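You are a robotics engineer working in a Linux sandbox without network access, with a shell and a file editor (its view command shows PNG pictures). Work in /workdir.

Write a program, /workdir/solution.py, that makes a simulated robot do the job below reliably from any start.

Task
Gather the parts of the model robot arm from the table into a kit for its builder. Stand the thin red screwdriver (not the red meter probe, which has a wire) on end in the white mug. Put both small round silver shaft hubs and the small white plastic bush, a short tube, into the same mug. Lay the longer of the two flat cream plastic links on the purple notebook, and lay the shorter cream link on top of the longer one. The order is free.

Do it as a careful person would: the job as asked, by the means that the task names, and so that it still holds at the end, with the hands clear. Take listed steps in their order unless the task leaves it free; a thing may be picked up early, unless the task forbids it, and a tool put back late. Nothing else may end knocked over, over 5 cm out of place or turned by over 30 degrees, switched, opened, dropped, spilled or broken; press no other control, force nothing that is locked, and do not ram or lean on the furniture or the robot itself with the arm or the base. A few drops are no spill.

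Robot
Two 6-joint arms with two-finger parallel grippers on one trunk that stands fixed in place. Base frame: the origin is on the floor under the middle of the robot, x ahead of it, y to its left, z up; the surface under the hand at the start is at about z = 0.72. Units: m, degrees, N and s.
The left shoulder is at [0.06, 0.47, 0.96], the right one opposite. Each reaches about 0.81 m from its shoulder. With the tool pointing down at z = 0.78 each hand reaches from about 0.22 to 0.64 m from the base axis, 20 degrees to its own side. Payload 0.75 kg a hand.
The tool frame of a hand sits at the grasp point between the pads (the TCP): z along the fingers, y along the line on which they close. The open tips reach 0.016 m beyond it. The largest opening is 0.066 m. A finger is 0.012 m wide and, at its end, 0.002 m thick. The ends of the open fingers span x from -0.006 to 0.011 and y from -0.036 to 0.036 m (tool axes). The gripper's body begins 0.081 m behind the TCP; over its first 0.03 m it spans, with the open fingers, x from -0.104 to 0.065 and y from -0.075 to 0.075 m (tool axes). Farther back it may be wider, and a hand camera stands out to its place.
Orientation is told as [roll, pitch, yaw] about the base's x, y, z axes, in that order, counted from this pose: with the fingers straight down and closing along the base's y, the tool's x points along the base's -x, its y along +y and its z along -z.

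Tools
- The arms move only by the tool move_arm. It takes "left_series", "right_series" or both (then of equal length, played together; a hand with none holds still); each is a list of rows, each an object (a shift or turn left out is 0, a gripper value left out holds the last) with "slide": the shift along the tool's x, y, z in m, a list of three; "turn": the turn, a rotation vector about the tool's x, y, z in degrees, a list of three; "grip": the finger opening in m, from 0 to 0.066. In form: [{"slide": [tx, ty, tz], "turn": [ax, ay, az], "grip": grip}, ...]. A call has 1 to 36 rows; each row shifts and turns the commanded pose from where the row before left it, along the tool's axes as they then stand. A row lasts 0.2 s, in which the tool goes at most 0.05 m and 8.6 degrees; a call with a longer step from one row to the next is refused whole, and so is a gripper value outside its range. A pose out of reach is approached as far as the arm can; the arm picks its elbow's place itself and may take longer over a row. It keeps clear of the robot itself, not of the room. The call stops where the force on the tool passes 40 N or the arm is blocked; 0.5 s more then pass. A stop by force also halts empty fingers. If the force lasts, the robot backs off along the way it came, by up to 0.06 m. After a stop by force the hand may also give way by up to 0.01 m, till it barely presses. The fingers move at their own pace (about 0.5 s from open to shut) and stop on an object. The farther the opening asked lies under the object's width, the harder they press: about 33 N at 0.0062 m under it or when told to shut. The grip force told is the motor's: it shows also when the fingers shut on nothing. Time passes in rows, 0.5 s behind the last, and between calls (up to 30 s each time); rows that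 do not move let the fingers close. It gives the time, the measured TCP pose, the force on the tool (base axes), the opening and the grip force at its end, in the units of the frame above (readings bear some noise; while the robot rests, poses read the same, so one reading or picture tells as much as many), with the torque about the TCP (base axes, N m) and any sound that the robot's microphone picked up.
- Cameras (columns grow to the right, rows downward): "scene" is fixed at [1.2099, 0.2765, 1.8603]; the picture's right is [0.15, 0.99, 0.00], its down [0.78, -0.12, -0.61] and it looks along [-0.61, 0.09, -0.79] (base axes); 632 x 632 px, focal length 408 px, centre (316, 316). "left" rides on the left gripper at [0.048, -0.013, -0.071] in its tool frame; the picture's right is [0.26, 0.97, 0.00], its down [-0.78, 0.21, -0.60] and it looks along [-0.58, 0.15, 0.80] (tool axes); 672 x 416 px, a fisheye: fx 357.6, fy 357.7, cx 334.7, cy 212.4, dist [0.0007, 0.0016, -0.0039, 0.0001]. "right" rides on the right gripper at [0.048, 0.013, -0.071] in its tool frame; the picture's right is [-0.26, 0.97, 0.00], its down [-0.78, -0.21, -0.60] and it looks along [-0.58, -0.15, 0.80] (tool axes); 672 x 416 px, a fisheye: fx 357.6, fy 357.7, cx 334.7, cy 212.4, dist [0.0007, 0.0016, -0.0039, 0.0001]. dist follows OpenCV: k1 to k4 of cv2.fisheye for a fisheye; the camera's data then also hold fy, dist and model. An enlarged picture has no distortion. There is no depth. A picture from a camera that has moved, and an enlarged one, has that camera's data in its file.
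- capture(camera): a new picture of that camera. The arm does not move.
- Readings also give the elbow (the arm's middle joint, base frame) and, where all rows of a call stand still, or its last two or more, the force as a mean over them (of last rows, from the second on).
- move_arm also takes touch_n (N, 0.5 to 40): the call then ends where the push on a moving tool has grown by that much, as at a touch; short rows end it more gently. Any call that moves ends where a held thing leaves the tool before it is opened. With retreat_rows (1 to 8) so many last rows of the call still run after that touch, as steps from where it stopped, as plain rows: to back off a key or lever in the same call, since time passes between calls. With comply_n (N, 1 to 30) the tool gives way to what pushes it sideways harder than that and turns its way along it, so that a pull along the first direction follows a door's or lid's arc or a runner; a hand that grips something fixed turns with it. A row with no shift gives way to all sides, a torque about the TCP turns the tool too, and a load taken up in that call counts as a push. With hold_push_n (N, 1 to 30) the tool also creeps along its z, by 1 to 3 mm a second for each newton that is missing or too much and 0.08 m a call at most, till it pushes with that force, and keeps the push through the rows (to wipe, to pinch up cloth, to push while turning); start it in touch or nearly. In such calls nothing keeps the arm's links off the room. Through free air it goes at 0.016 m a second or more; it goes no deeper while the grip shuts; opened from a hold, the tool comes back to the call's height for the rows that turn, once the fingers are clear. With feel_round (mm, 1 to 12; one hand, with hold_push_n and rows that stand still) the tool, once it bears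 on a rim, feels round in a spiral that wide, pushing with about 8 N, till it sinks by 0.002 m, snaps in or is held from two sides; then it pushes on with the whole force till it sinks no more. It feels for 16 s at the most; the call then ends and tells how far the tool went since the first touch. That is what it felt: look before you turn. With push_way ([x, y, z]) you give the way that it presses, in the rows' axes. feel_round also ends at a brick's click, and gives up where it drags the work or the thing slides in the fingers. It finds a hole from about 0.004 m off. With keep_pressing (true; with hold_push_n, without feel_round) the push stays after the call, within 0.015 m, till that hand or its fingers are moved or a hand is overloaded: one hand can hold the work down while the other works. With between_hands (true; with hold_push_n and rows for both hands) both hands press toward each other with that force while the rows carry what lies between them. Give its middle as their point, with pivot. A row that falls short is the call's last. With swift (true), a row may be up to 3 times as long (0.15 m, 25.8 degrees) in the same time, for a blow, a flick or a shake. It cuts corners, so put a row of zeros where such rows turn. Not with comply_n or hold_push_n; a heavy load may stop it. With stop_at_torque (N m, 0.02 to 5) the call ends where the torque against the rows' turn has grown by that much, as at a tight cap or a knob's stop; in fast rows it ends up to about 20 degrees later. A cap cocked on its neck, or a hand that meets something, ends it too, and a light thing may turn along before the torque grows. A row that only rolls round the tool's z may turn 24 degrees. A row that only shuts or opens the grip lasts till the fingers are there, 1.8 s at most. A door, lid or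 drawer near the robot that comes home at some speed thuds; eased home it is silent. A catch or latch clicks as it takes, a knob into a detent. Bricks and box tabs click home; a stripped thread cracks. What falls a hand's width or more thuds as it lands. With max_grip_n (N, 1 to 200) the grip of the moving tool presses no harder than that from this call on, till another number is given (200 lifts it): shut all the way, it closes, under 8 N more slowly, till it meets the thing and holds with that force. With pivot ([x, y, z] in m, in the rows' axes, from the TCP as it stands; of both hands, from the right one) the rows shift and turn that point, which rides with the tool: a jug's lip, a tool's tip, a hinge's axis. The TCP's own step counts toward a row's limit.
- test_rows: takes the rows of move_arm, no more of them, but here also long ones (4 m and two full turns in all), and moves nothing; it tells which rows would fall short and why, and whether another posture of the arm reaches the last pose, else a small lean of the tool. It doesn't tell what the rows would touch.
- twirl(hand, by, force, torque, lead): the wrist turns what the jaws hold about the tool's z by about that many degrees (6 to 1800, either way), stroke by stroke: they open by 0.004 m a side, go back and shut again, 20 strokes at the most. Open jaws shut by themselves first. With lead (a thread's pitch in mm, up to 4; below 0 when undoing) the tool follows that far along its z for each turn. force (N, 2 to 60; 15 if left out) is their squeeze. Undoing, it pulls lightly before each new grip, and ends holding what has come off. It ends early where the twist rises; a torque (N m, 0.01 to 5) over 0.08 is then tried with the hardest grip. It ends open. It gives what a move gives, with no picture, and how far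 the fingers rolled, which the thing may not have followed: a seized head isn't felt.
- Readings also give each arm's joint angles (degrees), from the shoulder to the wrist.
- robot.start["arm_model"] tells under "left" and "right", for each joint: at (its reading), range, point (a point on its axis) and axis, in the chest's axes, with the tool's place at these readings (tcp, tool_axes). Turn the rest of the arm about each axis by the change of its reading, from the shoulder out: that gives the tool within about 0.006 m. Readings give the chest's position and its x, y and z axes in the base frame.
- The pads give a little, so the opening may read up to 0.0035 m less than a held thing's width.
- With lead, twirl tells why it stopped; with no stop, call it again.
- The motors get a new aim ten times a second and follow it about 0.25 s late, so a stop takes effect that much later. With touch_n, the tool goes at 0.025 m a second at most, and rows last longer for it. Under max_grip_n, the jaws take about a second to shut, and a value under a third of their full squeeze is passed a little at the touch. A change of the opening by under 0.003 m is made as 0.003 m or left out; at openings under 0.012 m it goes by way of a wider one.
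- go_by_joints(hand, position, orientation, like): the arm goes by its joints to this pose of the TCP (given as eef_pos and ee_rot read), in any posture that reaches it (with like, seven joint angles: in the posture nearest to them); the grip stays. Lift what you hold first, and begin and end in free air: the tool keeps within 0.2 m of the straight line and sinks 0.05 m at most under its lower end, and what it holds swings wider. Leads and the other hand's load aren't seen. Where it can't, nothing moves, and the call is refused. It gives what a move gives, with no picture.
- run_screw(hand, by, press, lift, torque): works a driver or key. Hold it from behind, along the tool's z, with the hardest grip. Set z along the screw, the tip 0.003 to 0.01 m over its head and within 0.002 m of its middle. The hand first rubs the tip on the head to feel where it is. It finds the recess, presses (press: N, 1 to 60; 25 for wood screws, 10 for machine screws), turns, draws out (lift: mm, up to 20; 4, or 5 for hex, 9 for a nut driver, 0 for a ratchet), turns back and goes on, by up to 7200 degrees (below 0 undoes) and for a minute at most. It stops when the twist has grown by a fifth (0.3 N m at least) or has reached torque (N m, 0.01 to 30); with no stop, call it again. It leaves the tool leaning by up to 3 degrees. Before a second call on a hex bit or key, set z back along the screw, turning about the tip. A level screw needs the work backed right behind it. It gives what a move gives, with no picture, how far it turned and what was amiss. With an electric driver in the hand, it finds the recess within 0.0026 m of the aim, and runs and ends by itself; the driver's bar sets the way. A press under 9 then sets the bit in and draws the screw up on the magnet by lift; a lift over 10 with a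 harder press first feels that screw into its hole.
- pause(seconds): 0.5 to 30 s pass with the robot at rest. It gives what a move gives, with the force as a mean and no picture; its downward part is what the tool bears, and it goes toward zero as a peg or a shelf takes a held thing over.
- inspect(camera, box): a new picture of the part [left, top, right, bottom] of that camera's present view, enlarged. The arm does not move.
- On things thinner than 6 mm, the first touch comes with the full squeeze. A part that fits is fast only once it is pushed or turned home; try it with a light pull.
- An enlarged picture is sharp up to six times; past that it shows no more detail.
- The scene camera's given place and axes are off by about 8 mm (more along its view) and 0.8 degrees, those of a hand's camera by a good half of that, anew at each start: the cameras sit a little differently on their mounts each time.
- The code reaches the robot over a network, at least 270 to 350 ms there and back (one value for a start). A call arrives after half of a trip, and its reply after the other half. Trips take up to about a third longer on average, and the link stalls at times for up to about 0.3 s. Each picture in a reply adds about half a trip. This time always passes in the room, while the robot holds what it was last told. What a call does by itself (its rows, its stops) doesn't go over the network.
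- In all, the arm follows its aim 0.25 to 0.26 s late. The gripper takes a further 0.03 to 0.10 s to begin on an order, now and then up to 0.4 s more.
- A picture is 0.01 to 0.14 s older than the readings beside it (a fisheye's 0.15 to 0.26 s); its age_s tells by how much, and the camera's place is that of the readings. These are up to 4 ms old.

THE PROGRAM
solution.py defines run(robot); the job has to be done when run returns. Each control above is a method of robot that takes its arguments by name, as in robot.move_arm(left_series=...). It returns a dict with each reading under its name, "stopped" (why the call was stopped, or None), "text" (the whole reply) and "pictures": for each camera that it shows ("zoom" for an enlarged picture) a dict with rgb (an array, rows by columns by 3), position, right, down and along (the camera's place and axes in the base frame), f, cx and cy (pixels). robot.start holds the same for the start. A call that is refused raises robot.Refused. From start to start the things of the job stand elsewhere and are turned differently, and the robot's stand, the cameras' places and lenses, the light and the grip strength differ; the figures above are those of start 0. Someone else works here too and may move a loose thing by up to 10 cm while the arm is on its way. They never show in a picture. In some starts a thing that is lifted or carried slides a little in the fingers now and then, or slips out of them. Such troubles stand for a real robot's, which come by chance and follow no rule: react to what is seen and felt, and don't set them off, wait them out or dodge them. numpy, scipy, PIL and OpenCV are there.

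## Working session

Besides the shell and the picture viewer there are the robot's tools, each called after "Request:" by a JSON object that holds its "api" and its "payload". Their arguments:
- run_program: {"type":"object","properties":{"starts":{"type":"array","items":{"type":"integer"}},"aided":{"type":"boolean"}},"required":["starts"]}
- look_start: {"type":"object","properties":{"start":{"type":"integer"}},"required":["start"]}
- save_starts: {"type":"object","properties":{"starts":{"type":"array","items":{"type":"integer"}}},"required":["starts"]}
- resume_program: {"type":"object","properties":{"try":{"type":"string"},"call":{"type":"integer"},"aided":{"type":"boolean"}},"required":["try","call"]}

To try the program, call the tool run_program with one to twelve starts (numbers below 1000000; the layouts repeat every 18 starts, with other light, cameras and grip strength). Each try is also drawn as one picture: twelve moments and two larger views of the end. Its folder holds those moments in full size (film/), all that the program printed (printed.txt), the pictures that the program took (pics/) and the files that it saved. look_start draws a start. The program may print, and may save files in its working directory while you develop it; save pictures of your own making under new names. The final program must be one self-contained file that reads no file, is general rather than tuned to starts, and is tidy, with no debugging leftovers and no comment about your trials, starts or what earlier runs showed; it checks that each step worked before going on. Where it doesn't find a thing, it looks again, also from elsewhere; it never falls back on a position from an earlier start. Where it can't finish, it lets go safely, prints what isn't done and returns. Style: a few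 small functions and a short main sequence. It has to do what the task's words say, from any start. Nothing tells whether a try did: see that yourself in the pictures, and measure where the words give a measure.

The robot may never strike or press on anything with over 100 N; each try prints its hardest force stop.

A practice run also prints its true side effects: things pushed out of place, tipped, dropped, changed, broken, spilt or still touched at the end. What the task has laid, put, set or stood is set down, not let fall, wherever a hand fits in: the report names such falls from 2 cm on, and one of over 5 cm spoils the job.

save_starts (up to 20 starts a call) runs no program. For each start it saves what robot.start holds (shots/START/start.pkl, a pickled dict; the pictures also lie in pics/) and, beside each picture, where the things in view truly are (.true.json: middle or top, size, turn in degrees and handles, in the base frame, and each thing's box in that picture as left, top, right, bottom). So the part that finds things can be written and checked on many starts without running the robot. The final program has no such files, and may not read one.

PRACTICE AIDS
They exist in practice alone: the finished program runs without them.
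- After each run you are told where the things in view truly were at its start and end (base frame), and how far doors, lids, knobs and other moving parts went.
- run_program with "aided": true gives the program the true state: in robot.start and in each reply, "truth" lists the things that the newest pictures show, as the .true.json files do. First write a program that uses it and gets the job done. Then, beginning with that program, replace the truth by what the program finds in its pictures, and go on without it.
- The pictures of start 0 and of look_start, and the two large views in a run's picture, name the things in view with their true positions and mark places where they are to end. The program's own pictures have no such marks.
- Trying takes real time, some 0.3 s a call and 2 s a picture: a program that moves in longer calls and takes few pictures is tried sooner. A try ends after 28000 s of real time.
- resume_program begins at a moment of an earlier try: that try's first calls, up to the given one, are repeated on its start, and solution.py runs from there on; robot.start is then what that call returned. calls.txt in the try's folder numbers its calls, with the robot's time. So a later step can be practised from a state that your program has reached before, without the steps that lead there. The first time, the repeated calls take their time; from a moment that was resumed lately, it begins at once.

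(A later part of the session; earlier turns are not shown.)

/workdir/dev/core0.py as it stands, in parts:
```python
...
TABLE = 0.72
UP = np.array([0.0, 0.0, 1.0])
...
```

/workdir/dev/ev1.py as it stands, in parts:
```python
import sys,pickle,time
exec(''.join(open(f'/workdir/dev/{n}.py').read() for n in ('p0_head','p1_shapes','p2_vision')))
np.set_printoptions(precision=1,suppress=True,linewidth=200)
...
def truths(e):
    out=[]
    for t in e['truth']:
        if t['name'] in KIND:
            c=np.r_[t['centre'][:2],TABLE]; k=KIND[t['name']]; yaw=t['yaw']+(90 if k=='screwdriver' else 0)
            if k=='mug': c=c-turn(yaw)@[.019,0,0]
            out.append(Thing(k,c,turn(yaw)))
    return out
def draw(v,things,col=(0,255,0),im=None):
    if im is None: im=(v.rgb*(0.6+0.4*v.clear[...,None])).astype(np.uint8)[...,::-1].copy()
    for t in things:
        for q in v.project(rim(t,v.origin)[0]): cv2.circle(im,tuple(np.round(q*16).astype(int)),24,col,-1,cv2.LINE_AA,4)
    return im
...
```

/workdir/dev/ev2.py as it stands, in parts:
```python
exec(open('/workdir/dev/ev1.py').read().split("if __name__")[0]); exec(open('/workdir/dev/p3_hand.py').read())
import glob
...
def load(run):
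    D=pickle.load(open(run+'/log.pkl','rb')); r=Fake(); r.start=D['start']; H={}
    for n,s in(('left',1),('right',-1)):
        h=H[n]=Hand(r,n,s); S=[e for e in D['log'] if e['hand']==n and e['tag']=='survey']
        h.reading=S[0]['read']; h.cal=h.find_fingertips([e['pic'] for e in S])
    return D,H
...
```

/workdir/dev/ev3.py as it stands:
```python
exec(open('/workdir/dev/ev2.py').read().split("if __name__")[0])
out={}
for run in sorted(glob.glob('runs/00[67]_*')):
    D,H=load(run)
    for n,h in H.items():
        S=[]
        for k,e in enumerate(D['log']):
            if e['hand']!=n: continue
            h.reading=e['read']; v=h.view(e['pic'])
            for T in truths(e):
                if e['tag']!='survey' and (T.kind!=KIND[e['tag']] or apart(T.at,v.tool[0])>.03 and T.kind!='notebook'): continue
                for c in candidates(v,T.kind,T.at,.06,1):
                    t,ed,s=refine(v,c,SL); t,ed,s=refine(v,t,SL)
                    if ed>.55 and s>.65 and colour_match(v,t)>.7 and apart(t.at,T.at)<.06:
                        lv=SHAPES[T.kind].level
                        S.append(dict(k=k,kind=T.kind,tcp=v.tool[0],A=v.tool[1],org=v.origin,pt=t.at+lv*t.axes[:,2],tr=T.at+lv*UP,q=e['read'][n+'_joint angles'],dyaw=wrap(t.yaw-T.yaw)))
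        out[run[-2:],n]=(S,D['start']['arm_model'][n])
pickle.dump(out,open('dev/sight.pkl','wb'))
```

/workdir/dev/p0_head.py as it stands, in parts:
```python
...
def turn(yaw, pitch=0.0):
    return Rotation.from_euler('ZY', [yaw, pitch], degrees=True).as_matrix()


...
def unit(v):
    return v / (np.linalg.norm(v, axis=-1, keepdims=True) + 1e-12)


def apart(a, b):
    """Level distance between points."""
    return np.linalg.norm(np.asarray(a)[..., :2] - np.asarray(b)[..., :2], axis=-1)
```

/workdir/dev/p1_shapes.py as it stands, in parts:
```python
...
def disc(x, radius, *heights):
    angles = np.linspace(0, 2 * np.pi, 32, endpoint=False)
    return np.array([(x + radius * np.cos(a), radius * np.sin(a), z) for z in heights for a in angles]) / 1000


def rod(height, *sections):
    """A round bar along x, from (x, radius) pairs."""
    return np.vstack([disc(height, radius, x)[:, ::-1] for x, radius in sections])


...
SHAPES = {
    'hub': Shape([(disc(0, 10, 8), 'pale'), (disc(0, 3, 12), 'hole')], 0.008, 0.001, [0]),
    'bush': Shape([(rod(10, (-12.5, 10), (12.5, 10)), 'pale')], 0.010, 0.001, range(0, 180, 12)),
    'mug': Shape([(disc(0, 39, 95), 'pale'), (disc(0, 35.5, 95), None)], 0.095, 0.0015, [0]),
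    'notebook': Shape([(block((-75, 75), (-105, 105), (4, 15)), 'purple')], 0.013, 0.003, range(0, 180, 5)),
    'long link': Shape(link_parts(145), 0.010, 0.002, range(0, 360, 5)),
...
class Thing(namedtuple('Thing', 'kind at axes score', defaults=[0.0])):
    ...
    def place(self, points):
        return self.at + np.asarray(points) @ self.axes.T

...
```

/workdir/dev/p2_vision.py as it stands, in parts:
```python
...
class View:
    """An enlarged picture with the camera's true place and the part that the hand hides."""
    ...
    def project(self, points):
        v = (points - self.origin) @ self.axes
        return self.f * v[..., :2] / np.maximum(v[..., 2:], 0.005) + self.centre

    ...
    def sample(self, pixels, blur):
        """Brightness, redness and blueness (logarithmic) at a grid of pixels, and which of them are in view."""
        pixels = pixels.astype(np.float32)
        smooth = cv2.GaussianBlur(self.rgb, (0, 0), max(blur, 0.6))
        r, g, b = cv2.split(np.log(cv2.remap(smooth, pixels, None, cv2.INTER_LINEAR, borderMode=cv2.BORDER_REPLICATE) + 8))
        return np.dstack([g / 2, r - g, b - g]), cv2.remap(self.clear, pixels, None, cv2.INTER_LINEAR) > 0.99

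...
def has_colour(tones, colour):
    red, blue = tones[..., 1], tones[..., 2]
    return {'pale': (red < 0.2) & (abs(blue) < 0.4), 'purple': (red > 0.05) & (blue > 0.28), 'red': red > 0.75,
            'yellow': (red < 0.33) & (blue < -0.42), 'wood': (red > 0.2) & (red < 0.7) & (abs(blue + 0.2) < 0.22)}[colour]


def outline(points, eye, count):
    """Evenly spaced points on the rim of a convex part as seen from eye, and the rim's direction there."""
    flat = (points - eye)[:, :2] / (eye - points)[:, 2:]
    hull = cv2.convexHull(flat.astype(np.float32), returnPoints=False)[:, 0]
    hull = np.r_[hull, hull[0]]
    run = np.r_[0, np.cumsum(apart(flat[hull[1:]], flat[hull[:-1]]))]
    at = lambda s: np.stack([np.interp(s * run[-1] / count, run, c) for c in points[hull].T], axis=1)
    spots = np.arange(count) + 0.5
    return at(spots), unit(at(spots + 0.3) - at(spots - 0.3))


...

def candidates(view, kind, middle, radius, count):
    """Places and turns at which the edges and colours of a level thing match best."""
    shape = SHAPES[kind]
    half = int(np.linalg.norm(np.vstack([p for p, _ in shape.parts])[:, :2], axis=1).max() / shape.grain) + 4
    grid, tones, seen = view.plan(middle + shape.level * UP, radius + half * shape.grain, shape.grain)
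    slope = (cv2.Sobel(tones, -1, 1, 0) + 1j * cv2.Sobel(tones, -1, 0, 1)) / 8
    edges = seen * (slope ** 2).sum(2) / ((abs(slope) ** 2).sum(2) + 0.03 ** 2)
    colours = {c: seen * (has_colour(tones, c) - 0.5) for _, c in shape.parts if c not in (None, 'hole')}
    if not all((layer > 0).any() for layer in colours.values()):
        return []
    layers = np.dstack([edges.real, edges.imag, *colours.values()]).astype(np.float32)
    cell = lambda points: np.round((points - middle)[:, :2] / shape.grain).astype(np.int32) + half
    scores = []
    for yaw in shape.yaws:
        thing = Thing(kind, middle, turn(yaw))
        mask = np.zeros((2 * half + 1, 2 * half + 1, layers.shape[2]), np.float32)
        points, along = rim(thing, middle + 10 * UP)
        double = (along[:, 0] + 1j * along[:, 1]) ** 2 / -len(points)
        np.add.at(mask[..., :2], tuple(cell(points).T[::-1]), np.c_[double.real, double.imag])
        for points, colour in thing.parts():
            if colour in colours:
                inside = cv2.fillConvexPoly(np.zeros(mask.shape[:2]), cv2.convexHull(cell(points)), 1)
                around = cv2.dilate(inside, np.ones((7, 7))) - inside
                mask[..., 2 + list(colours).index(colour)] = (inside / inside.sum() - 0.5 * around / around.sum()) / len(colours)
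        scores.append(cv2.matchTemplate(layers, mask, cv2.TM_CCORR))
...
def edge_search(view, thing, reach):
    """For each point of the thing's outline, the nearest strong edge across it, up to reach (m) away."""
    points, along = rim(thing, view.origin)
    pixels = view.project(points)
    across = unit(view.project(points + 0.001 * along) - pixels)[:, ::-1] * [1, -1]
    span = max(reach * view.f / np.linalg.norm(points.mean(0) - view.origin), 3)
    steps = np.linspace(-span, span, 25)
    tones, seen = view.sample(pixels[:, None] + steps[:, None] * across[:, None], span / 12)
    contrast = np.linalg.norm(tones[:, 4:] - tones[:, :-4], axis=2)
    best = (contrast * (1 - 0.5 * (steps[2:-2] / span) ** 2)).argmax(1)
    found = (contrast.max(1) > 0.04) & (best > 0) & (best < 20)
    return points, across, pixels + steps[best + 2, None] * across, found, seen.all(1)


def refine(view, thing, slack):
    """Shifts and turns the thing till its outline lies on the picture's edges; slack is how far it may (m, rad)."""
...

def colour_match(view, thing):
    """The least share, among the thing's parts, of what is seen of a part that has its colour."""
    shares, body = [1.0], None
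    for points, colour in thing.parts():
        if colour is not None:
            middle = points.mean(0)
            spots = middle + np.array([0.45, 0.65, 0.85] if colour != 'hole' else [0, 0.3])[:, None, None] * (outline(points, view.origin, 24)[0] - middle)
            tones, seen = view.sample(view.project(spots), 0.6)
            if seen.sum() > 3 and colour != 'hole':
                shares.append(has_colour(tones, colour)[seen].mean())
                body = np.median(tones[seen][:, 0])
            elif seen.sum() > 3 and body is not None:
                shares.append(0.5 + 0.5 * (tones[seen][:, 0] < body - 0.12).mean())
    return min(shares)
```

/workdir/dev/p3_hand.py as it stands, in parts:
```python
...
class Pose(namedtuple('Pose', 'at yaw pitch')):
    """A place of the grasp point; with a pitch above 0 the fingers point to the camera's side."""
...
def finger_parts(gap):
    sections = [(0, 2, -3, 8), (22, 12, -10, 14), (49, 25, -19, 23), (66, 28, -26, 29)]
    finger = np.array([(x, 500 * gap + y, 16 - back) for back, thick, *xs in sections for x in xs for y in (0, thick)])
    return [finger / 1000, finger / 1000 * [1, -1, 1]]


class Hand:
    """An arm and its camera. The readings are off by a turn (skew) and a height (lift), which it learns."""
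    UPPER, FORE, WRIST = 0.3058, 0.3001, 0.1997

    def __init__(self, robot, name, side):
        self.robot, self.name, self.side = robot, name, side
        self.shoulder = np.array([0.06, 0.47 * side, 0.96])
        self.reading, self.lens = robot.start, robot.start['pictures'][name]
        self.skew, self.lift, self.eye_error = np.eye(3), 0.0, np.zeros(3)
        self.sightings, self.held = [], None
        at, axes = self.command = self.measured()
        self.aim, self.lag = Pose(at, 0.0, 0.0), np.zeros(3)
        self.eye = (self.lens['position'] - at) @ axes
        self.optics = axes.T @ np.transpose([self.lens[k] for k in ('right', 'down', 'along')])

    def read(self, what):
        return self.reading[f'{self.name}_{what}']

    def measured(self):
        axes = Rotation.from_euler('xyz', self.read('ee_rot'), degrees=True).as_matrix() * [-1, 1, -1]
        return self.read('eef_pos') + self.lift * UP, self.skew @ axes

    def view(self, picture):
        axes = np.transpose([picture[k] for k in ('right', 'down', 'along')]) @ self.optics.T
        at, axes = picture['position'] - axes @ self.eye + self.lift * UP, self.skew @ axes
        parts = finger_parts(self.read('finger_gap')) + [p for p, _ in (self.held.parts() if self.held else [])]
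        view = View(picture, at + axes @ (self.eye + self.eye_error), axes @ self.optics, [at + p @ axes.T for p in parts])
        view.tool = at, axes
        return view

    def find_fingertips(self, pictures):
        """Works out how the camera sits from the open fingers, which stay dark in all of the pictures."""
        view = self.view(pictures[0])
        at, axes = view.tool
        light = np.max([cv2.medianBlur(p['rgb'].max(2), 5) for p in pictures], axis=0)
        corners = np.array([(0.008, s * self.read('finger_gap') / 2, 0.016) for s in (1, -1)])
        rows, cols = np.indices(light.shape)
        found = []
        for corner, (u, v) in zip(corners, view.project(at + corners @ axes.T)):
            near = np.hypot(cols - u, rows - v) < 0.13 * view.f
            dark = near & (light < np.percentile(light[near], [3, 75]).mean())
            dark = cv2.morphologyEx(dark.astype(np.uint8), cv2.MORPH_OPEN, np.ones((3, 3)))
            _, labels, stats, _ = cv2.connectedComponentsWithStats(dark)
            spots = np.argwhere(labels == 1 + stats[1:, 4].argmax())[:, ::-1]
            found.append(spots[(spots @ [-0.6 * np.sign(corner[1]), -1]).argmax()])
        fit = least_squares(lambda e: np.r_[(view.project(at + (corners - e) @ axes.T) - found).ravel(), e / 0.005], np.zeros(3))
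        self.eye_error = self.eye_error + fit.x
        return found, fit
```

```bash
cd /workdir; python - <<'E'
a=open('dev/ev1.py').read().split("if __name__")[0]
a=a.replace("('p0_head','p1_shapes','p2_vision')","('p0_head','p1_shapes','p2_vision','p3_hand')")
b=open('dev/ev2.py').read().split("\n",1)[1]
open('dev/lib.py','w').write(a+b.split("if __name__")[0])
open('dev/ev2.py','w').write("exec(open('/workdir/dev/lib.py').read())\nif __name__"+b.split("if __name__")[1])
c=open('dev/ev3.py').read().split("\n",1)[1]
open('dev/ev3.py','w').write("exec(open('/workdir/dev/lib.py').read())\n"+c)
import pickle
print(pickle.load(open('shots/0/start.pkl','rb'))['arm_model']['left'].keys())
E
python dev/ev3.py; python dev/ev4.py
```

```text
dict_keys(['at', 'range', 'point', 'axis', 'slides', 'tcp', 'tool_axes'])Traceback (most recent call last):
  File "/workdir/dev/ev4.py", line 15, in <module>
    J=[axes(m,s['q']) for s in S]; W=np.array([j[0] for j in J]); P=np.array([j[1] for j in J])
       ~~~~^^^^^^^^^^
  File "/workdir/dev/ev4.py", line 7, in axes
    J=m['joints']; R=np.eye(3); t=np.zeros(3); ax=[];pt=[]
      ~^^^^^^^^^^
KeyError: 'joints'
```

```bash
cd /workdir; sed -i "s/J=m\['joints'\]; R/J=[dict(axis=a,point=p,at=t) for a,p,t in zip(m['axis'],m['point'],m['at'])]; R/" dev/ev4.py; python dev/ev4.py
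```

```text
22 left  base 6.2 tool 7.4 waist 3.3 base+tool 4.0 jointR 2.2[ 1.2 -0.  -0.  -4.4  1.8  1.5] jointF 0.9[ 1.3  0.   0.  -3.6  1.7  1.3] wrist3 2.5
22 right  base 6.1 tool 6.9 waist 5.5 base+tool 5.6 jointR 5.7[ 2.6 -3.3 -3.3 -4.2  7.9  0.2] jointF 5.2[ 1.3 -0.   0.8 -3.6  1.  -0.3] wrist3 5.6
19 left  base 4.5 tool 5.8 waist 2.1 base+tool 3.1 jointR 1.8[ 0.6 -0.2 -0.2 -3.2  0.8  0.8] jointF 1.2[ 0.8 -0.3  0.4 -2.7  0.4  0.9] wrist3 1.8
19 right  base 4.0 tool 3.5 waist 2.9 base+tool 2.4 jointR 0.9[-2.5 -0.  -0.   0.5 -2.5 -4.1] jointF 2.0[-0.5  0.6  0.2  1.1 -2.3 -1.9] wrist3 1.9
20 left  base 2.5 tool 1.8 waist 1.8 base+tool 1.6 jointR 1.3[-1.  -0.  -0.   0.3 -0.8  1.6] jointF 1.3[-0.3 -0.1 -0.1  0.4 -0.5  2.2] wrist3 1.6
20 right  base 8.2 tool 5.6 waist 3.3 base+tool 4.1 jointR 2.6[-1.   0.9  0.9  4.1 -0.3 -4.2] jointF 1.4[-1.2 -0.2  0.7  4.   0.6 -3.8] wrist3 2.7
21 left  base 2.6 tool 2.8 waist 1.8 base+tool 2.0 jointR 1.2[ 2.1 -0.5 -0.5 -2.   1.5 -0.5] jointF 0.9[ 0.7 -0.8  0.4 -2.   0.5 -1.9] wrist3 1.9
21 right  base 2.4 tool 2.0 waist 1.8 base+tool 1.8 jointR 1.7[-1.1  0.1  0.1 -0.5 -0.8  0.6] jointF 1.5[-0.3 -0.4 -0.2 -0.1 -0.2  1.1] wrist3 2.0
23 left  base 3.9 tool 2.7 waist 3.5 base+tool 2.4 jointR 1.2[ 0.9  0.1  0.1 -2.2  0.3 -4.8] jointF 0.9[ 0.5 -0.1 -0.2 -2.1  0.6 -5.4] wrist3 1.3
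23 right  base 2.5 tool 1.7 waist 2.1 base+tool 1.5 jointR 1.5[ 1.4 -1.  -1.  -0.2  2.6  1.3] jointF 1.7[ 0.4 -1.2  0.2 -0.4  0.7  0.6] wrist3 1.8
24 left  base 11.6 tool 9.6 waist 5.7 base+tool 8.8 jointR 5.9[-4.5  0.1  0.1  6.6  1.7 -2.2] jointF 5.1[-2.3 -0.2 -0.5  6.7  1.9  0.2] wrist3 6.6
24 right  base 5.7 tool 6.1 waist 5.2 base+tool 5.6 jointR 5.0[ 0.7 -0.8 -0.8 -2.9  1.6 -2.1] jointF 4.9[ 0.7 -0.4  0.6 -2.5  0.  -1.8] wrist3 5.1
25 left  base 6.6 tool 7.5 waist 3.6 base+tool 4.4 jointR 2.1[ 2.7 -0.3 -0.3 -3.5  0.   3. ] jointF 1.1[ 1.1  0.2 -0.1 -3.5 -0.5  1.5] wrist3 3.1
25 right  base 7.2 tool 7.8 waist 5.8 base+tool 5.6 jointR 5.2[-1.  -1.8 -1.8  2.  -0.  -3.9] jointF 5.1[-0.7  1.2 -1.6  1.8 -2.3 -2.7] wrist3 5.3
{'base': np.float64(5.28), 'tool': np.float64(5.09), 'waist': np.float64(3.46), 'base+tool': np.float64(3.78), 'jointR': np.float64(2.74), 'jointF': np.float64(2.38), 'wrist3': np.float64(3.08)}/workdir/dev/ev4.py:25: RuntimeWarning: invalid value encountered in log
  return (o+k[:,None]*v-tr)[:,:2],np.log(k),((np.degrees(r[:,2])+g('dyaw')+90)%180-90)
```

```bash
cd /workdir; python - <<'E'
s=open('dev/p3_hand.py').read()
a=s.index('class Hand:'); b=s.index('    def find_fingertips')
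s=s[:a]+'''class Hand:
    """An arm and its camera. Each joint's reading is off by an angle, which it learns from what it sees."""
    UPPER, FORE, WRIST = 0.3058, 0.3001, 0.1997

    def __init__(self, robot, name, side):
        self.robot, self.name, self.side = robot, name, side
        self.shoulder = np.array([0.06, 0.47 * side, 0.96])
        self.reading, self.lens = robot.start, robot.start['pictures'][name]
        self.offsets, self.eye_error = np.zeros(6), np.zeros(3)
        self.sightings, self.held = [], None
        at, axes = self.command = self.measured()
        self.aim, self.lag = Pose(at, 0.0, 0.0), np.zeros(3)
        self.eye = (self.lens['position'] - at) @ axes
        self.optics = axes.T @ np.transpose([self.lens[k] for k in ('right', 'down', 'along')])

    def read(self, what):
        return self.reading[f'{self.name}_{what}']

    def posture(self, at, axes):
        """The joints' axes, a point on each, and the degrees left to the nearest limit of the arm."""
        wrist = at - self.WRIST * axes[:, 2]
        span, out = np.linalg.norm(wrist - self.shoulder), unit((wrist - self.shoulder) * [1, 1, 0])
        half = np.arccos(min((self.UPPER ** 2 + span ** 2 - self.FORE ** 2) / (2 * self.UPPER * span), 1))
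        rise = np.arcsin((wrist - self.shoulder)[2] / span) + half
        elbow = self.shoulder + self.UPPER * (np.cos(rise) * out + np.sin(rise) * UP)
        fore, level = unit(wrist - elbow), np.array([-out[1], out[0], 0])
        hinge = unit(np.cross(fore, axes[:, 2]))
        rise, half, bend, roll = np.degrees([rise, half, np.arccos(fore @ axes[:, 2]), np.arccos(0.9999 * hinge @ axes[:, 1])])
        return (np.array([UP, level, level, fore, hinge, axes[:, 2]]), np.array([self.shoulder] * 2 + [elbow] + [wrist] * 3),
                min(rise - 12, half - 13, 70 - half, bend - 20, 118 - bend, 165 - roll))

    def leverage(self, at, axes):
        """How the grasp point shifts and turns with each joint."""
        directions, points, _ = self.posture(at, axes)
        return np.c_[np.cross(directions, at - points), directions]

    def corrected(self, at, axes):
        error = self.offsets @ self.leverage(at, axes)
        return at + error[:3], Rotation.from_rotvec(error[3:]).as_matrix() @ axes

    def measured(self):
        axes = Rotation.from_euler('xyz', self.read('ee_rot'), degrees=True).as_matrix() * [-1, 1, -1]
        return self.corrected(np.array(self.read('eef_pos')), axes)

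    def view(self, picture):
        axes = np.transpose([picture[k] for k in ('right', 'down', 'along')]) @ self.optics.T
        as_read = picture['position'] - axes @ self.eye, axes
        at, axes = self.corrected(*as_read)
        parts = finger_parts(self.read('finger_gap')) + [p for p, _ in (self.held.parts() if self.held else [])]
        view = View(picture, at + axes @ (self.eye + self.eye_error), axes @ self.optics, [at + p @ axes.T for p in parts])
        view.tool, view.as_read = (at, axes), as_read
        return view

    def note(self, view, thing, label):
        """Keeps a sighting of a thing that stands on the table; all those with one label may be of one place."""
        level = SHAPES[thing.kind].level
        (at, axes), (read_at, read_axes) = view.tool, view.as_read
        eye, sight = (view.origin - at) @ axes, (thing.at + level * thing.axes[:, 2] - view.origin) @ axes
        self.sightings.append((label, read_at, read_axes @ eye, read_axes @ sight, TABLE + level, self.leverage(read_at, read_axes)))

    def learn(self):
        """The joint offsets with which things keep their places and sizes from one view to the next."""
        labels, at, eye, sight, height, leverage = map(np.array, zip(*self.sightings))
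        first, second = np.nonzero(np.triu(labels[:, None] == labels, 1))
        far = np.linalg.norm(sight, axis=1)

        def places(offsets):
            error = offsets @ leverage
            spin = Rotation.from_rotvec(error[:, 3:])
            origin, ray = at + error[:, :3] + spin.apply(eye), spin.apply(sight)
            stretch = (height - origin[:, 2]) / ray[:, 2]
            return (origin + stretch[:, None] * ray)[:, :2], stretch - 1, error[:, :3].mean(0)

        def misfit(offsets):
            spots, stretch, shift = places(offsets)
            return np.r_[(weights[:, None] * (spots[first] - spots[second])).ravel(), stretch * size_weights, shift / 0.005,
                         offsets / np.radians([1.5, 0.7, 0.7, 3.5, 1.5, 3])]

        for doubt in (0.02, 0.01, 0.005, 0.003):
            spots, stretch, _ = places(self.offsets)
            weights = 1 / (1 + (apart(spots[first], spots[second]) / doubt) ** 2) / (0.002 + 0.003 * (far[first] + far[second]))
            size_weights = 1 / (1 + (stretch / (10 * doubt)) ** 2) / 0.015
            self.offsets = least_squares(misfit, self.offsets, max_nfev=8).x

'''+s[b:]
open('dev/p3_hand.py','w').write(s)
E
cat >> dev/lib.py <<'E'
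def sightings(D,h,only=None):
    S=[]
    for k,e in enumerate(D['log']):
        if e['hand']!=h.name or only and not only(e): continue
        h.reading=e['read']; v=h.view(e['pic'])
        for T in truths(e):
            if e['tag']!='survey' and (T.kind!=KIND[e['tag']] or apart(T.at,v.tool[0])>.03 and T.kind!='notebook'): continue
            for c in candidates(v,T.kind,T.at,.045,1):
                t,ed,s=refine(v,c,SL); t,ed,s=refine(v,t,SL)
                if ed>.55 and s>.65 and colour_match(v,t)>.7 and apart(t.at,T.at)<.06: S.append((k,e,v,t,T))
    return S
def truecal(h,S):
    h.sightings=[]
    for k,e,v,t,T in S: h.note(v,t,t.kind)
    labels, at, eye, sight, height, leverage = map(np.array, zip(*h.sightings)); tr=np.array([s[4].at for s in S]); good=np.isin(labels,['long link','short link','notebook'])
    def f(x):
        error=x@leverage; spin=Rotation.from_rotvec(error[:,3:]); o,r=at+error[:,:3]+spin.apply(eye),spin.apply(sight); k=(height-o[:,2])/r[:,2]
        return (o+k[:,None]*r-tr)[:,:2],k-1
    x=least_squares(lambda x:np.r_[f(x)[0].ravel()/.001,f(x)[1][good]/.007,x/np.radians([2,1,1,4,2,4])],np.zeros(6),loss='soft_l1').x
    x=least_squares(lambda x:np.r_[f(x)[0].ravel()/.001,f(x)[1][good]/.007,x/np.radians([2,1,1,4,2,4])],x,loss='cauchy').x
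    h.sightings=[]
    return x,f(x)
E
cat > dev/ev5.py <<'E'
exec(open('/workdir/dev/lib.py').read())
cal={}; rows={}
for run in sorted(glob.glob('runs/00[67]_*')):
    D,H=load(run)
    for n,h in H.items():
        S=sightings(D,h); h.offsets,_=truecal(h,S); S1=sightings(D,h); x,(xy,k)=truecal(h,S1); cal[run,n]=x
        for s,kk in zip(S1,k): rows.setdefault((s[3].kind,s[1]['tag']!='survey'),[]).append(kk*100)
        close=[s[2].as_read for s in S1 if s[1]['tag'] not in('survey','notebook')]
        line=f'{run[-2:]} {n} true {np.degrees(x)} res {np.median(np.linalg.norm(xy,axis=1))*1e3:.1f}'
        h.offsets=np.zeros(6)
        for stage in (lambda s:s[1]['tag']=='survey',lambda s:s[1]['tag']!='survey'):
            for s in filter(stage,S): h.note(s[2],s[3],s[3].kind)
            h.learn(); err=np.array([(h.offsets-x)@h.leverage(*c) for c in close])
            line+=f' | n{len(h.sightings)} pos {np.abs(err[:,:3]).max(0)*1e3} rot {np.degrees(np.abs(err[:,3:]).max(0))}'
        print(line)
pickle.dump(cal,open('dev/cal.pkl','wb'))
for k in sorted(rows): a=np.array(rows[k]); print(k,len(a),'scale%% med %.1f mad %.1f sd %.1f'%(np.median(a),np.median(abs(a-np.median(a))),a.std()))
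E
python dev/ev5.py
```

```text
22 left true [-0.6  0.4 -0.8  3.4  1.4 -1. ] res 0.8 | n7 pos [3.4 3.7 1.3] rot [0.7 0.7 0.4] | n11 pos [5.6 2.9 0.3] rot [0.3 0.3 0. ]
22 right true [ 0.8  0.1 -0.2 -3.2  0.4 -1.1] res 2.8 | n7 pos [1.2 3.  2.1] rot [1.4 0.7 1.9] | n16 pos [4.6 2.8 0.7] rot [0.8 0.6 0.1]
19 left true [-0.7 -0.  -0.   2.7  0.4 -0.7] res 1.1 | n8 pos [2.3 1.2 1.4] rot [0.3 0.1 0.2] | n13 pos [1.2 0.9 0.2] rot [0.  0.  0.1]
19 right true [-0.4 -0.7  0.9  1.2 -2.  -2. ] res 1.5 | n10 pos [1.5 1.  1.7] rot [0.9 0.8 0.6] | n16 pos [2.9 2.1 1.9] rot [0.2 0.3 0.1]
20 left true [ 0.1 -0.3  0.3 -0.5 -0.6 -2.4] res 0.5 | n11 pos [3.4 1.5 1.2] rot [0.3 0.4 0.1] | n17 pos [2.7 1.1 0.4] rot [0.1 0.2 0.1]
20 right true [-1.6 -0.3 -0.   3.7  1.3 -3.8] res 1.5 | n7 pos [1.8 3.3 0.5] rot [0.3 0.9 0.9] | n13 pos [1.7 4.  2.2] rot [0.4 0.7 1.3]
21 left true [-0.7  0.1 -0.2  1.9  0.4  1.7] res 0.8 | n7 pos [0.9 0.7 0.4] rot [0.  0.1 0.4] | n11 pos [1.  1.3 0.3] rot [0.1 0.1 0.3]
21 right true [ 0.  -0.2  0.1  0.1 -0.   1.4] res 1.9 | n11 pos [2.  1.1 0.3] rot [0.4 0.6 0.4] | n17 pos [1.4 1.  1.8] rot [0.3 0.5 0.6]
23 left true [-0.8  0.1 -0.5  2.1  0.6  5.3] res 0.8 | n13 pos [1.2 1.  0.4] rot [0.2 0.2 0.1] | n19 pos [1.5 1.5 0.2] rot [0.1 0.1 0.1]
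23 right true [ 0.3 -0.2 -0.  -0.4  0.6  0.3] res 1.1 | n12 pos [2.2 1.  0.7] rot [0.3 0.6 0.3] | n19 pos [2.1 1.  1.8] rot [0.2 0.4 0.1]
24 left true [ 2.8  0.3 -1.  -6.6  2.1 -0.2] res 1.6 | n10 pos [3.6 3.5 0.9] rot [0.5 0.4 0.4] | n15 pos [4.6 4.1 0.2] rot [0.2 0.1 0.5]
24 right true [ 0.7 -0.5 -0.  -2.9  0.6 -1.5] res 2.4 | n12 pos [1.2 2.5 0.9] rot [0.3 0.2 0.2] | n19 pos [2.  3.1 1.3] rot [0.8 0.7 0.1]
25 left true [-1.3  0.   0.1  3.4 -0.5 -1.7] res 0.9 | n13 pos [0.5 0.7 1. ] rot [0.1 0.2 0.1] | n19 pos [1.2 1.2 0.4] rot [0.1 0.1 0.2]
25 right true [-0.1  0.5 -0.   2.4 -2.2 -2. ] res 1.9 | n9 pos [6.8 4.6 9. ] rot [0.3 0.2 0.1] | n14 pos [6.5 3.4 3.1] rot [0.2 0.4 0.1]
('bush', False) 18 scale% med 7.0 mad 1.3 sd 2.0
('bush', True) 9 scale% med 5.7 mad 0.6 sd 1.3
('hub', False) 46 scale% med -1.4 mad 0.6 sd 1.3
('hub', True) 23 scale% med -3.5 mad 0.7 sd 2.4
('long link', False) 17 scale% med 0.1 mad 0.3 sd 0.3
('long link', True) 14 scale% med -0.0 mad 0.1 sd 0.2
('mug', False) 11 scale% med 3.2 mad 0.7 sd 1.1
('mug', True) 10 scale% med 2.8 mad 0.6 sd 1.6
('notebook', False) 9 scale% med -0.1 mad 0.3 sd 1.0
('notebook', True) 5 scale% med -0.2 mad 0.1 sd 0.4
('screwdriver', False) 20 scale% med 1.0 mad 1.1 sd 3.4
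('screwdriver', True) 14 scale% med -0.3 mad 1.2 sd 1.7
('short link', False) 20 scale% med -0.2 mad 0.5 sd 1.9
('short link', True) 8 scale% med -0.1 mad 0.2 sd 0.4
```

```bash
cd /workdir; cat > dev/ev6.py <<'E'
exec(open('/workdir/dev/lib.py').read())
cal=pickle.load(open('dev/cal.pkl','rb')); V={}
for run in sorted(glob.glob('runs/00[67]_*')):
    D,H=load(run); h=H['right']; h.offsets=cal[run,'right']
    for k,e,v,t,T in sightings(D,h):
        V.setdefault((t.kind,e['tag']!='survey'),[]).append((v,t))
def test(kind,parts,name):
    SHAPES[kind]=SHAPES[kind]._replace(parts=parts); line=f'{kind} {name}'
    for close in (0,1):
        R=[]
        for v,t in V[kind,close]:
            t=t._replace(axes=turn(t.yaw)); sl=SL*[1,1,1,.2,.2,1]
            t,e,s=refine(v,t,sl); t,e,s=refine(v,t,sl); p=t.at+SHAPES[kind].level*UP
            points, across, edge, found, seen = edge_search(v,t,.0008)
            g=abs(((v.project(points)-edge)*across).sum(1))*np.linalg.norm(p-v.origin)/v.f
            R.append((100*t.at[2]/1-72,((TABLE+SHAPES[kind].level-v.origin[2])/(p-v.origin)[2]-1)*100,e,np.mean(g[seen])*1e3))
        R=np.array(R); line+=' | dz %.1f scale %.1f sd %.1f edge %.2f min %.2f gap %.2f'%(np.median(R[:,0])*10,np.median(R[:,1]),R[:,1].std(),R[:,2].mean(),R[:,2].min(),R[:,3].mean())
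    print(line)
for L,r in [(25,10),(26,10),(26,10.5),(26,11),(25,10.5),(24,10),(27,11)]: test('bush',[(rod(10,(-L/2,r),(L/2,r)),'pale')],(L,r))
for L,r in [(26,10),(26,10.5)]: test('bush',[(rod(10,(-L/2,r-.7),(.7-L/2,r),(L/2-.7,r),(L/2,r-.7)),'pale')],('bev',L,r))
for r,z,hr in [(10,8,3),(9.8,8,3),(9.7,7,3),(9.7,6,3),(9.7,8,2.8),(9.7,7,2.8),(9.7,5,2.8)]: test('hub',[(disc(0,r,z),'pale'),(disc(0,hr,12),'hole')],(r,z,hr))
for a,b in [(39,35.5),(40,36),(40,36.5),(40.5,36.5),(41,37),(40,35.5)]: test('mug',[(disc(0,a,95),'pale'),(disc(0,b,95),None)],(a,b))
E
python dev/ev6.py
```

```text
bush (25, 10) | dz 20.1 scale 5.8 sd 2.9 edge 0.90 min 0.50 gap 0.19 | dz 7.4 scale 4.8 sd 1.4 edge 0.92 min 0.58 gap 0.14
bush (26, 10) | dz 14.5 scale 4.1 sd 2.9 edge 0.89 min 0.50 gap 0.31 | dz 3.9 scale 3.1 sd 1.7 edge 0.66 min 0.50 gap 0.27
bush (26, 10.5) | dz 5.6 scale 1.5 sd 2.6 edge 0.91 min 0.56 gap 0.16 | dz 0.8 scale 0.5 sd 1.2 edge 0.92 min 0.58 gap 0.11
bush (26, 11) | dz -5.2 scale -1.4 sd 2.7 edge 0.91 min 0.53 gap 0.19 | dz -4.1 scale -2.2 sd 1.3 edge 0.92 min 0.58 gap 0.13
bush (25, 10.5) | dz 11.3 scale 3.2 sd 3.3 edge 0.92 min 0.56 gap 0.17 | dz 3.5 scale 2.2 sd 1.3 edge 0.92 min 0.53 gap 0.11
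bush (24, 10) | dz 26.3 scale 7.9 sd 3.4 edge 0.91 min 0.56 gap 0.16 | dz 10.5 scale 6.9 sd 1.3 edge 0.91 min 0.44 gap 0.08
bush (27, 11) | dz -12.5 scale -3.3 sd 2.6 edge 0.91 min 0.56 gap 0.16 | dz -6.1 scale -3.7 sd 1.2 edge 0.91 min 0.50 gap 0.08
bush ('bev', 26, 10) | dz 16.9 scale 4.8 sd 2.9 edge 0.89 min 0.44 gap 0.29 | dz 6.7 scale 4.2 sd 1.6 edge 0.91 min 0.53 gap 0.20
bush ('bev', 26, 10.5) | dz 7.1 scale 2.1 sd 2.8 edge 0.91 min 0.56 gap 0.17 | dz 2.1 scale 1.3 sd 1.3 edge 0.93 min 0.58 gap 0.05
hub (10, 8, 3) | dz -7.4 scale -2.0 sd 1.7 edge 0.76 min 0.58 gap 0.39 | dz -5.7 scale -3.9 sd 1.8 edge 0.98 min 0.79 gap 0.11
hub (9.8, 8, 3) | dz -0.6 scale -0.2 sd 2.1 edge 0.73 min 0.50 gap 0.40 | dz -3.1 scale -2.2 sd 2.5 edge 0.96 min 0.75 gap 0.13
hub (9.7, 7, 3) | dz 3.8 scale 1.0 sd 2.2 edge 0.71 min 0.50 gap 0.41 | dz -1.0 scale -0.8 sd 2.1 edge 0.95 min 0.62 gap 0.13
hub (9.7, 6, 3) | dz 4.8 scale 1.3 sd 2.2 edge 0.72 min 0.50 gap 0.40 | dz -0.5 scale -0.4 sd 2.3 edge 0.84 min 0.71 gap 0.18
hub (9.7, 8, 2.8) | dz 4.2 scale 1.1 sd 2.0 edge 0.81 min 0.52 gap 0.32 | dz -1.2 scale -0.9 sd 2.0 edge 0.99 min 0.83 gap 0.09
hub (9.7, 7, 2.8) | dz 4.2 scale 1.2 sd 2.0 edge 0.81 min 0.55 gap 0.32 | dz -0.7 scale -0.5 sd 2.1 edge 1.00 min 1.00 gap 0.07
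hub (9.7, 5, 2.8) | dz 5.4 scale 1.4 sd 2.3 edge 0.81 min 0.61 gap 0.33 | dz 0.2 scale 0.2 sd 3.3 edge 0.84 min 0.65 gap 0.19
mug (39, 35.5) | dz 9.3 scale 3.4 sd 2.0 edge 0.55 min 0.15 gap 0.40 | dz 7.6 scale 5.8 sd 5.1 edge 0.60 min 0.32 gap 0.27
mug (40, 36) | dz 15.4 scale 5.8 sd 3.1 edge 0.44 min 0.13 gap 0.43 | dz 13.5 scale 9.2 sd 6.2 edge 0.46 min 0.10 gap 0.28
mug (40, 36.5) | dz 11.9 scale 4.4 sd 2.4 edge 0.45 min 0.11 gap 0.47 | dz 10.1 scale 7.6 sd 5.3 edge 0.53 min 0.24 gap 0.29
mug (40.5, 36.5) | dz 11.3 scale 4.1 sd 2.5 edge 0.44 min 0.14 gap 0.41 | dz 6.6 scale 4.6 sd 5.2 edge 0.54 min 0.28 gap 0.26
mug (41, 37) | dz 8.7 scale 3.2 sd 2.6 edge 0.42 min 0.14 gap 0.48 | dz 7.2 scale 5.3 sd 5.3 edge 0.55 min 0.23 gap 0.25
mug (40, 35.5) | dz 16.0 scale 6.0 sd 3.4 edge 0.44 min 0.20 gap 0.42 | dz 11.0 scale 7.3 sd 4.5 edge 0.47 min 0.20 gap 0.32
```

```bash
cd /workdir; cat > dev/ev7.py <<'E'
exec(open('/workdir/dev/lib.py').read())
cal=pickle.load(open('dev/cal.pkl','rb')); ims=[]
for run in sorted(glob.glob('runs/00[67]_*'))[:5]:
    D,H=load(run); h=H['right']; h.offsets=cal[run,'right']
    for e in D['log']:
        if e['tag']=='mug':
            h.reading=e['read']; v=h.view(e['pic']); T=[t for t in truths(e) if t.kind=='mug'][0]
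            c=candidates(v,'mug',T.at,.09,1)[0]
            st=np.arange(-.05,.05,.00025); g=c.at+.095*UP+np.dstack([*np.meshgrid(st,st),np.zeros((len(st),)*2)])
            im=cv2.remap(e['pic']['rgb'],v.project(g).astype(np.float32),None,cv2.INTER_LINEAR)[...,::-1].copy()
            for r in (35,39): 
                for a in np.arange(0,6.28,.2): cv2.circle(im,(int(200+4*r*np.cos(a)),int(200+4*r*np.sin(a))),1,(0,160,0),-1)
            ims.append(im)
cv2.imwrite('dev/m0.png',np.vstack([np.hstack(ims[:5]),np.hstack(ims[5:10])]))
E
python dev/ev7.py
```

```text
(no output)
```

View /workdir/dev/m0.png

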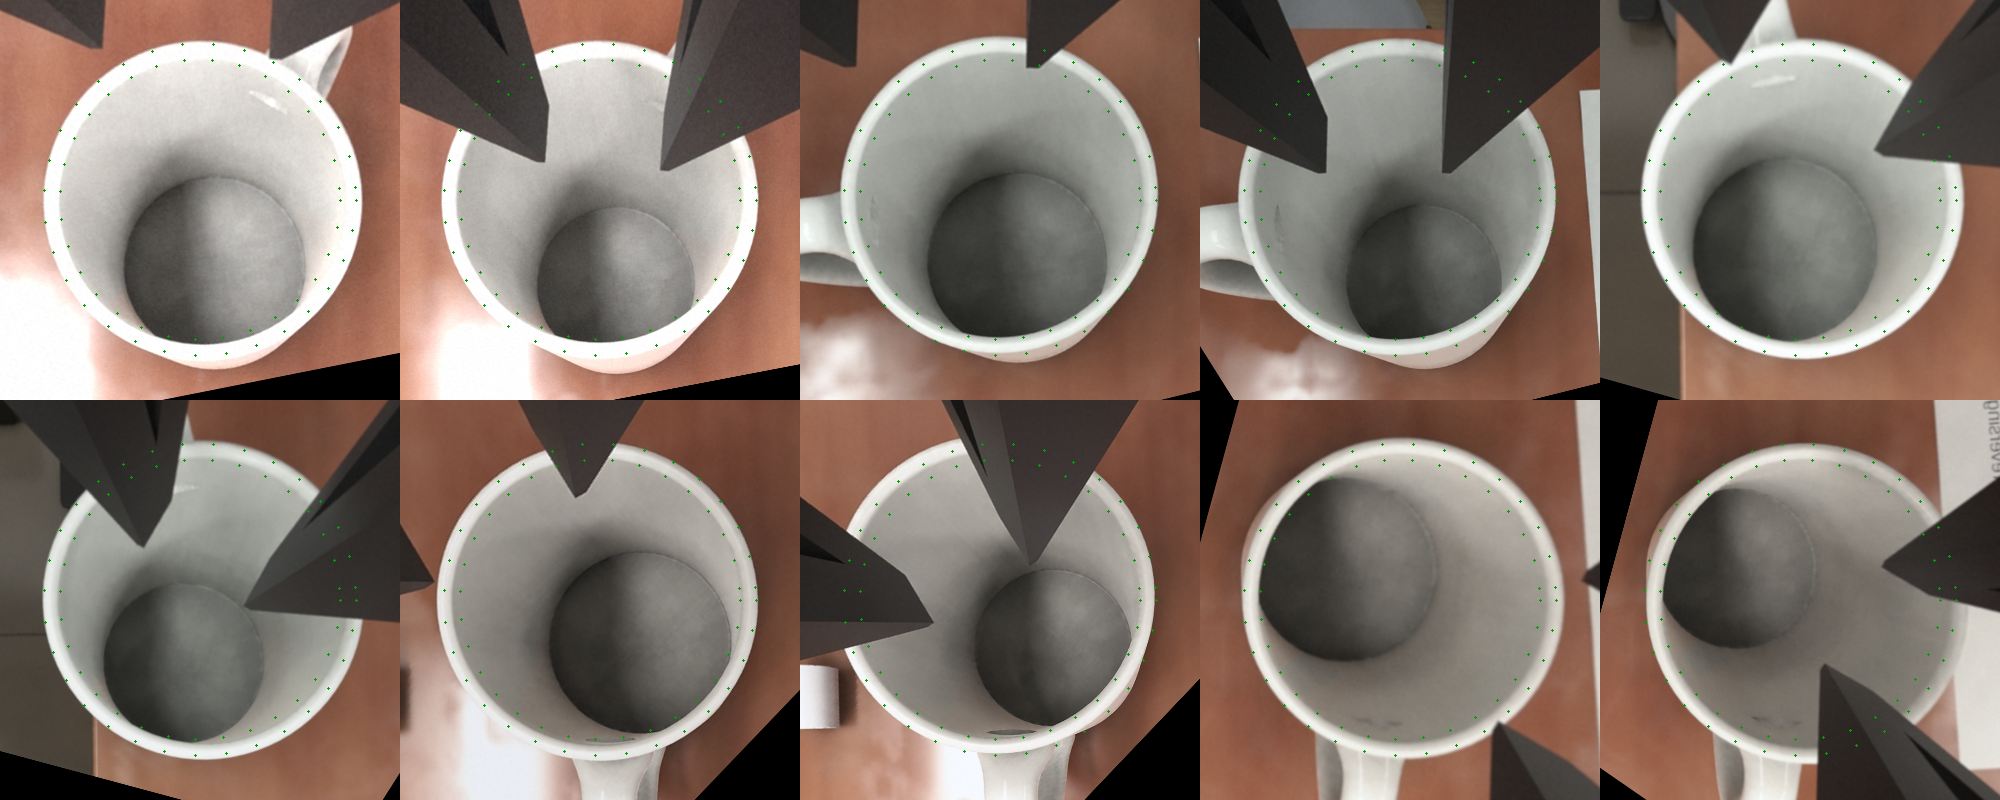

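```bash
cd /workdir; python - <<'E'
s=open('dev/p1_shapes.py').read()
s=s.replace("[(disc(0, 10, 8), 'pale'), (disc(0, 3, 12), 'hole')], 0.008","[(disc(0, 9.7, 7), 'pale'), (disc(0, 2.8, 12), 'hole')], 0.007")
s=s.replace("rod(10, (-12.5, 10), (12.5, 10))","rod(10, (-13.1, 10.1), (-12.6, 10.6), (12.6, 10.6), (13.1, 10.1))")
s=s.replace("[(disc(0, 39, 95), 'pale'), (disc(0, 35.5, 95), None)]","[(np.vstack([disc(0, 39.7, 94), disc(0, 38, 3)]), 'pale'), (disc(0, 36.2, 94), 'hole')]").replace("0.095, 0.0015","0.094, 0.0015")
open('dev/p1_shapes.py','w').write(s)
s=open('dev/p2_vision.py').read()
a=s.index('def outline'); b=s.index('def candidates')
s=s[:a]+'''def outline(points, project, count):
    """Evenly spaced points on the rim of a convex part as it is projected, and the rim's direction there."""
    flat = project(points)
    hull = cv2.convexHull(flat.astype(np.float32), returnPoints=False)[:, 0]
    hull = np.r_[hull, hull[0]]
    run = np.r_[0, np.cumsum(apart(flat[hull[1:]], flat[hull[:-1]]))]
    at = lambda s: np.stack([np.interp(s * run[-1] / count, run, c) for c in points[hull].T], axis=1)
    spots = np.arange(count) + 0.5
    return at(spots), unit(at(spots + 0.3) - at(spots - 0.3))


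def rim(thing, project):
    """The outlines of all parts, with more points on the longer ones, and which points are of a hole."""
    lines = []
    for (own, _), (points, colour) in zip(SHAPES[thing.kind].parts, thing.parts()):
        count = int(10 + 350 * np.ptp(own, axis=0).max())
        lines.append((*outline(points, project, count), [colour == 'hole'] * count))
    return [np.concatenate(column) for column in zip(*lines)]


'''+s[b:]
s=s.replace("points, along = rim(thing, middle + 10 * UP)","points, along, _ = rim(thing, lambda p: p[:, :2])")
s=s.replace("points, along = rim(thing, view.origin)","points, along, hole = rim(thing, view.project)")
s=s.replace("""    contrast = np.linalg.norm(tones[:, 4:] - tones[:, :-4], axis=2)
""","""    outward = tones[:, 4:] - tones[:, :-4]
    contrast = np.where(hole[:, None], outward[..., 0], np.linalg.norm(outward, axis=2))
""")
s=s.replace("(contrast.max(1) > 0.04)","(contrast.max(1) > 0.025)")
a=s.index('def colour_match')
s=s[:a]+'''def colour_match(view, thing):
    """The least share, among the thing's parts, of what is seen of a part that has its colour."""
    shares = [1.0]
    for points, colour in thing.parts():
        if colour not in (None, 'hole'):
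            edge = outline(points, view.project, 24)[0]
            tones, seen = view.sample(view.project(np.array([edge + k * (edge.mean(0) - edge) for k in (0.2, 0.35, 0.5)])), 0.6)
            shares += [has_colour(tones, colour)[seen].mean()] if seen.any() else []
    return min(shares)

'''
open('dev/p2_vision.py','w').write(s)
s=open('dev/lib.py').read().replace("rim(t,v.origin)","rim(t,v.project)"); open('dev/lib.py','w').write(s)
E
cat > dev/ev8.py <<'E'
exec(open('/workdir/dev/lib.py').read())
cal=pickle.load(open('dev/cal.pkl','rb')); R=[]; t0=time.time(); nv=0
for run in sorted(glob.glob('runs/00[67]_*')):
    D,H=load(run)
    for k,e in enumerate(D['log']):
        if e['tag']!='survey': continue
        h=H[e['hand']]; h.reading=e['read']; h.offsets=cal[run,e['hand']]; vt=h.view(e['pic']); h.offsets=h.offsets*int(sys.argv[1]); v=h.view(e['pic']); nv+=1
        r=v.axes[:,2]; r=v.ray(np.array([336,336])); mid=v.origin+r*(TABLE-v.origin[2])/r[2]
        for kind in SHAPES:
            Ts=[T for T in truths(e) if T.kind==kind]; lv=SHAPES[kind].level*UP; hit=set()
            for c in candidates(v,kind,mid,.2,4 if kind in('hub','bush') else 2):
                t,ed,s=refine(v,c,SL); cm=colour_match(v,t)
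                d=[np.linalg.norm(v.project(t.at+lv)-vt.project(T.at+lv)) for T in Ts]; ok=bool(d) and min(d)<25
                if ok: hit.add(int(np.argmin(d)))
                R.append((kind,ok,c.score,ed,s,cm,(t.at[2]-TABLE)*1e3,run[-2:],k))
            for i,T in enumerate(Ts):
                s=edge_search(vt,T,.001)[4].mean()
                if i not in hit and s>.8: print('missed',run[-2:],k,kind,round(s,2))
print('time per view',(time.time()-t0)/nv)
for kind in SHAPES:
    print(kind)
    T=sorted([r for r in R if r[0]==kind and r[1] and r[4]>.7],key=lambda r:r[3]*r[5]); F=sorted([r for r in R if r[0]==kind and not r[1] and r[4]>.7],key=lambda r:-r[3]*min(r[5]/.8,1))
    f=lambda r:'%s:%d(%.2f e%.2f s%.2f c%.2f z%.0f)'%(r[7],r[8],*r[2:7])
    print('  T',len(T),'med e%.2f z%.1f'%(np.median([r[3] for r in T]),np.median([r[6] for r in T])),*map(f,T[:6])); print('  F',len(F),*map(f,F[:5]))
E
python dev/ev8.py 0
```

```text
missed 22 3 bush 1.0
missed 19 1 bush 1.0
missed 24 1 bush 1.0
time per view 2.140375220775604
hub
  T 46 med e0.85 z1.5 23:2(1.61 e0.59 s1.00 c1.00 z5) 23:4(1.46 e0.59 s1.00 c1.00 z6) 20:3(1.16 e0.62 s0.89 c1.00 z5) 25:18(1.55 e0.63 s1.00 c1.00 z3) 24:18(1.18 e0.64 s0.93 c1.00 z2) 20:0(1.37 e0.67 s1.00 c1.00 z-4)
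  F 268 22:2(0.67 e0.81 s1.00 c1.00 z-1) 22:0(0.58 e0.70 s1.00 c1.00 z1) 20:14(0.63 e0.67 s1.00 c1.00 z15) 23:3(0.61 e0.63 s1.00 c1.00 z-5) 20:2(0.74 e0.67 s1.00 c0.75 z8)
bush
  T 16 med e1.00 z3.6 23:2(0.77 e0.74 s1.00 c1.00 z-1) 24:0(1.34 e0.95 s1.00 c1.00 z3) 19:0(1.39 e1.00 s1.00 c1.00 z1) 19:3(1.39 e1.00 s1.00 c1.00 z8) 20:2(1.25 e1.00 s1.00 c1.00 z2) 20:4(1.07 e1.00 s1.00 c1.00 z23)
  F 284 20:4(0.85 e0.95 s1.00 c1.00 z-3) 24:15(0.85 e0.86 s0.74 c1.00 z18) 22:1(0.87 e0.84 s1.00 c1.00 z18) 20:5(0.91 e0.81 s0.84 c1.00 z-4) 20:15(0.75 e0.79 s1.00 c1.00 z43)
mug
  T 14 med e0.82 z2.8 20:0(1.39 e0.61 s1.00 c1.00 z4) 22:2(0.93 e0.66 s0.89 c1.00 z-6) 20:3(0.88 e0.70 s0.71 c1.00 z11) 22:0(1.21 e0.76 s1.00 c1.00 z4) 19:0(0.63 e0.79 s0.74 c1.00 z-1) 21:0(1.29 e0.82 s1.00 c1.00 z2)
  F 94 20:4(0.62 e0.44 s0.75 c1.00 z3) 19:4(0.65 e0.31 s0.78 c1.00 z2) 22:0(0.63 e0.29 s0.82 c1.00 z15) 20:5(0.57 e0.28 s0.79 c0.97 z8) 23:17(0.50 e0.25 s0.74 c0.93 z2)
notebook
  T 8 med e0.99 z-3.2 21:2(1.40 e0.92 s0.78 c1.00 z-1) 24:4(1.28 e0.94 s0.87 c1.00 z-15) 19:5(1.50 e0.99 s0.96 c0.97 z0) 24:5(1.31 e0.97 s0.86 c1.00 z-12) 21:5(1.52 e0.99 s0.89 c1.00 z-2) 23:5(1.57 e0.99 s1.00 c1.00 z-4)
  F 0
long link
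  T 19 med e0.98 z-1.6 21:17(1.45 e0.62 s1.00 c1.00 z-13) 19:4(1.45 e0.82 s1.00 c1.00 z-6) 25:17(1.05 e0.87 s0.77 c1.00 z-11) 25:16(1.47 e0.90 s1.00 c1.00 z-8) 23:13(1.00 e0.92 s0.71 c1.00 z-1) 24:17(1.53 e0.92 s1.00 c1.00 z-4)
  F 125 22:14(1.08 e0.79 s0.80 c0.91 z-6) 23:17(1.02 e0.74 s0.88 c0.89 z-10) 23:18(0.93 e0.64 s1.00 c0.88 z-16) 19:15(1.04 e0.63 s1.00 c0.90 z-23) 20:16(0.97 e0.63 s1.00 c0.86 z-5)
short link
  T 18 med e0.96 z-3.8 23:4(1.02 e0.65 s0.76 c1.00 z-34) 19:18(1.41 e0.89 s1.00 c1.00 z-15) 20:18(0.93 e0.89 s0.71 c1.00 z-4) 24:19(1.33 e0.91 s1.00 c1.00 z18) 21:5(1.11 e0.93 s0.79 c1.00 z-13) 24:16(1.39 e0.93 s1.00 c1.00 z-8)
  F 131 23:17(1.20 e0.71 s1.00 c1.00 z-6) 23:13(1.09 e0.71 s0.87 c1.00 z11) 21:15(0.95 e0.70 s1.00 c1.00 z3) 22:15(1.16 e0.69 s1.00 c1.00 z7) 21:17(1.24 e0.69 s1.00 c1.00 z-4)
screwdriver
  T 20 med e0.96 z-0.8 24:14(1.37 e0.96 s1.00 c0.89 z-0) 24:15(1.29 e0.87 s1.00 c1.00 z-16) 23:13(1.20 e0.91 s0.82 c0.99 z-4) 22:14(1.08 e0.92 s0.75 c1.00 z10) 20:14(1.42 e0.93 s1.00 c1.00 z-3) 20:17(1.08 e0.94 s0.70 c1.00 z39)
  F 14 22:13(0.63 e0.46 s0.97 c0.00 z-17) 19:14(0.49 e0.57 s1.00 c0.00 z-25) 19:15(0.66 e0.54 s1.00 c0.00 z-4) 20:15(0.69 e0.49 s1.00 c0.00 z4) 20:16(0.58 e0.48 s0.97 c0.00 z23)
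```

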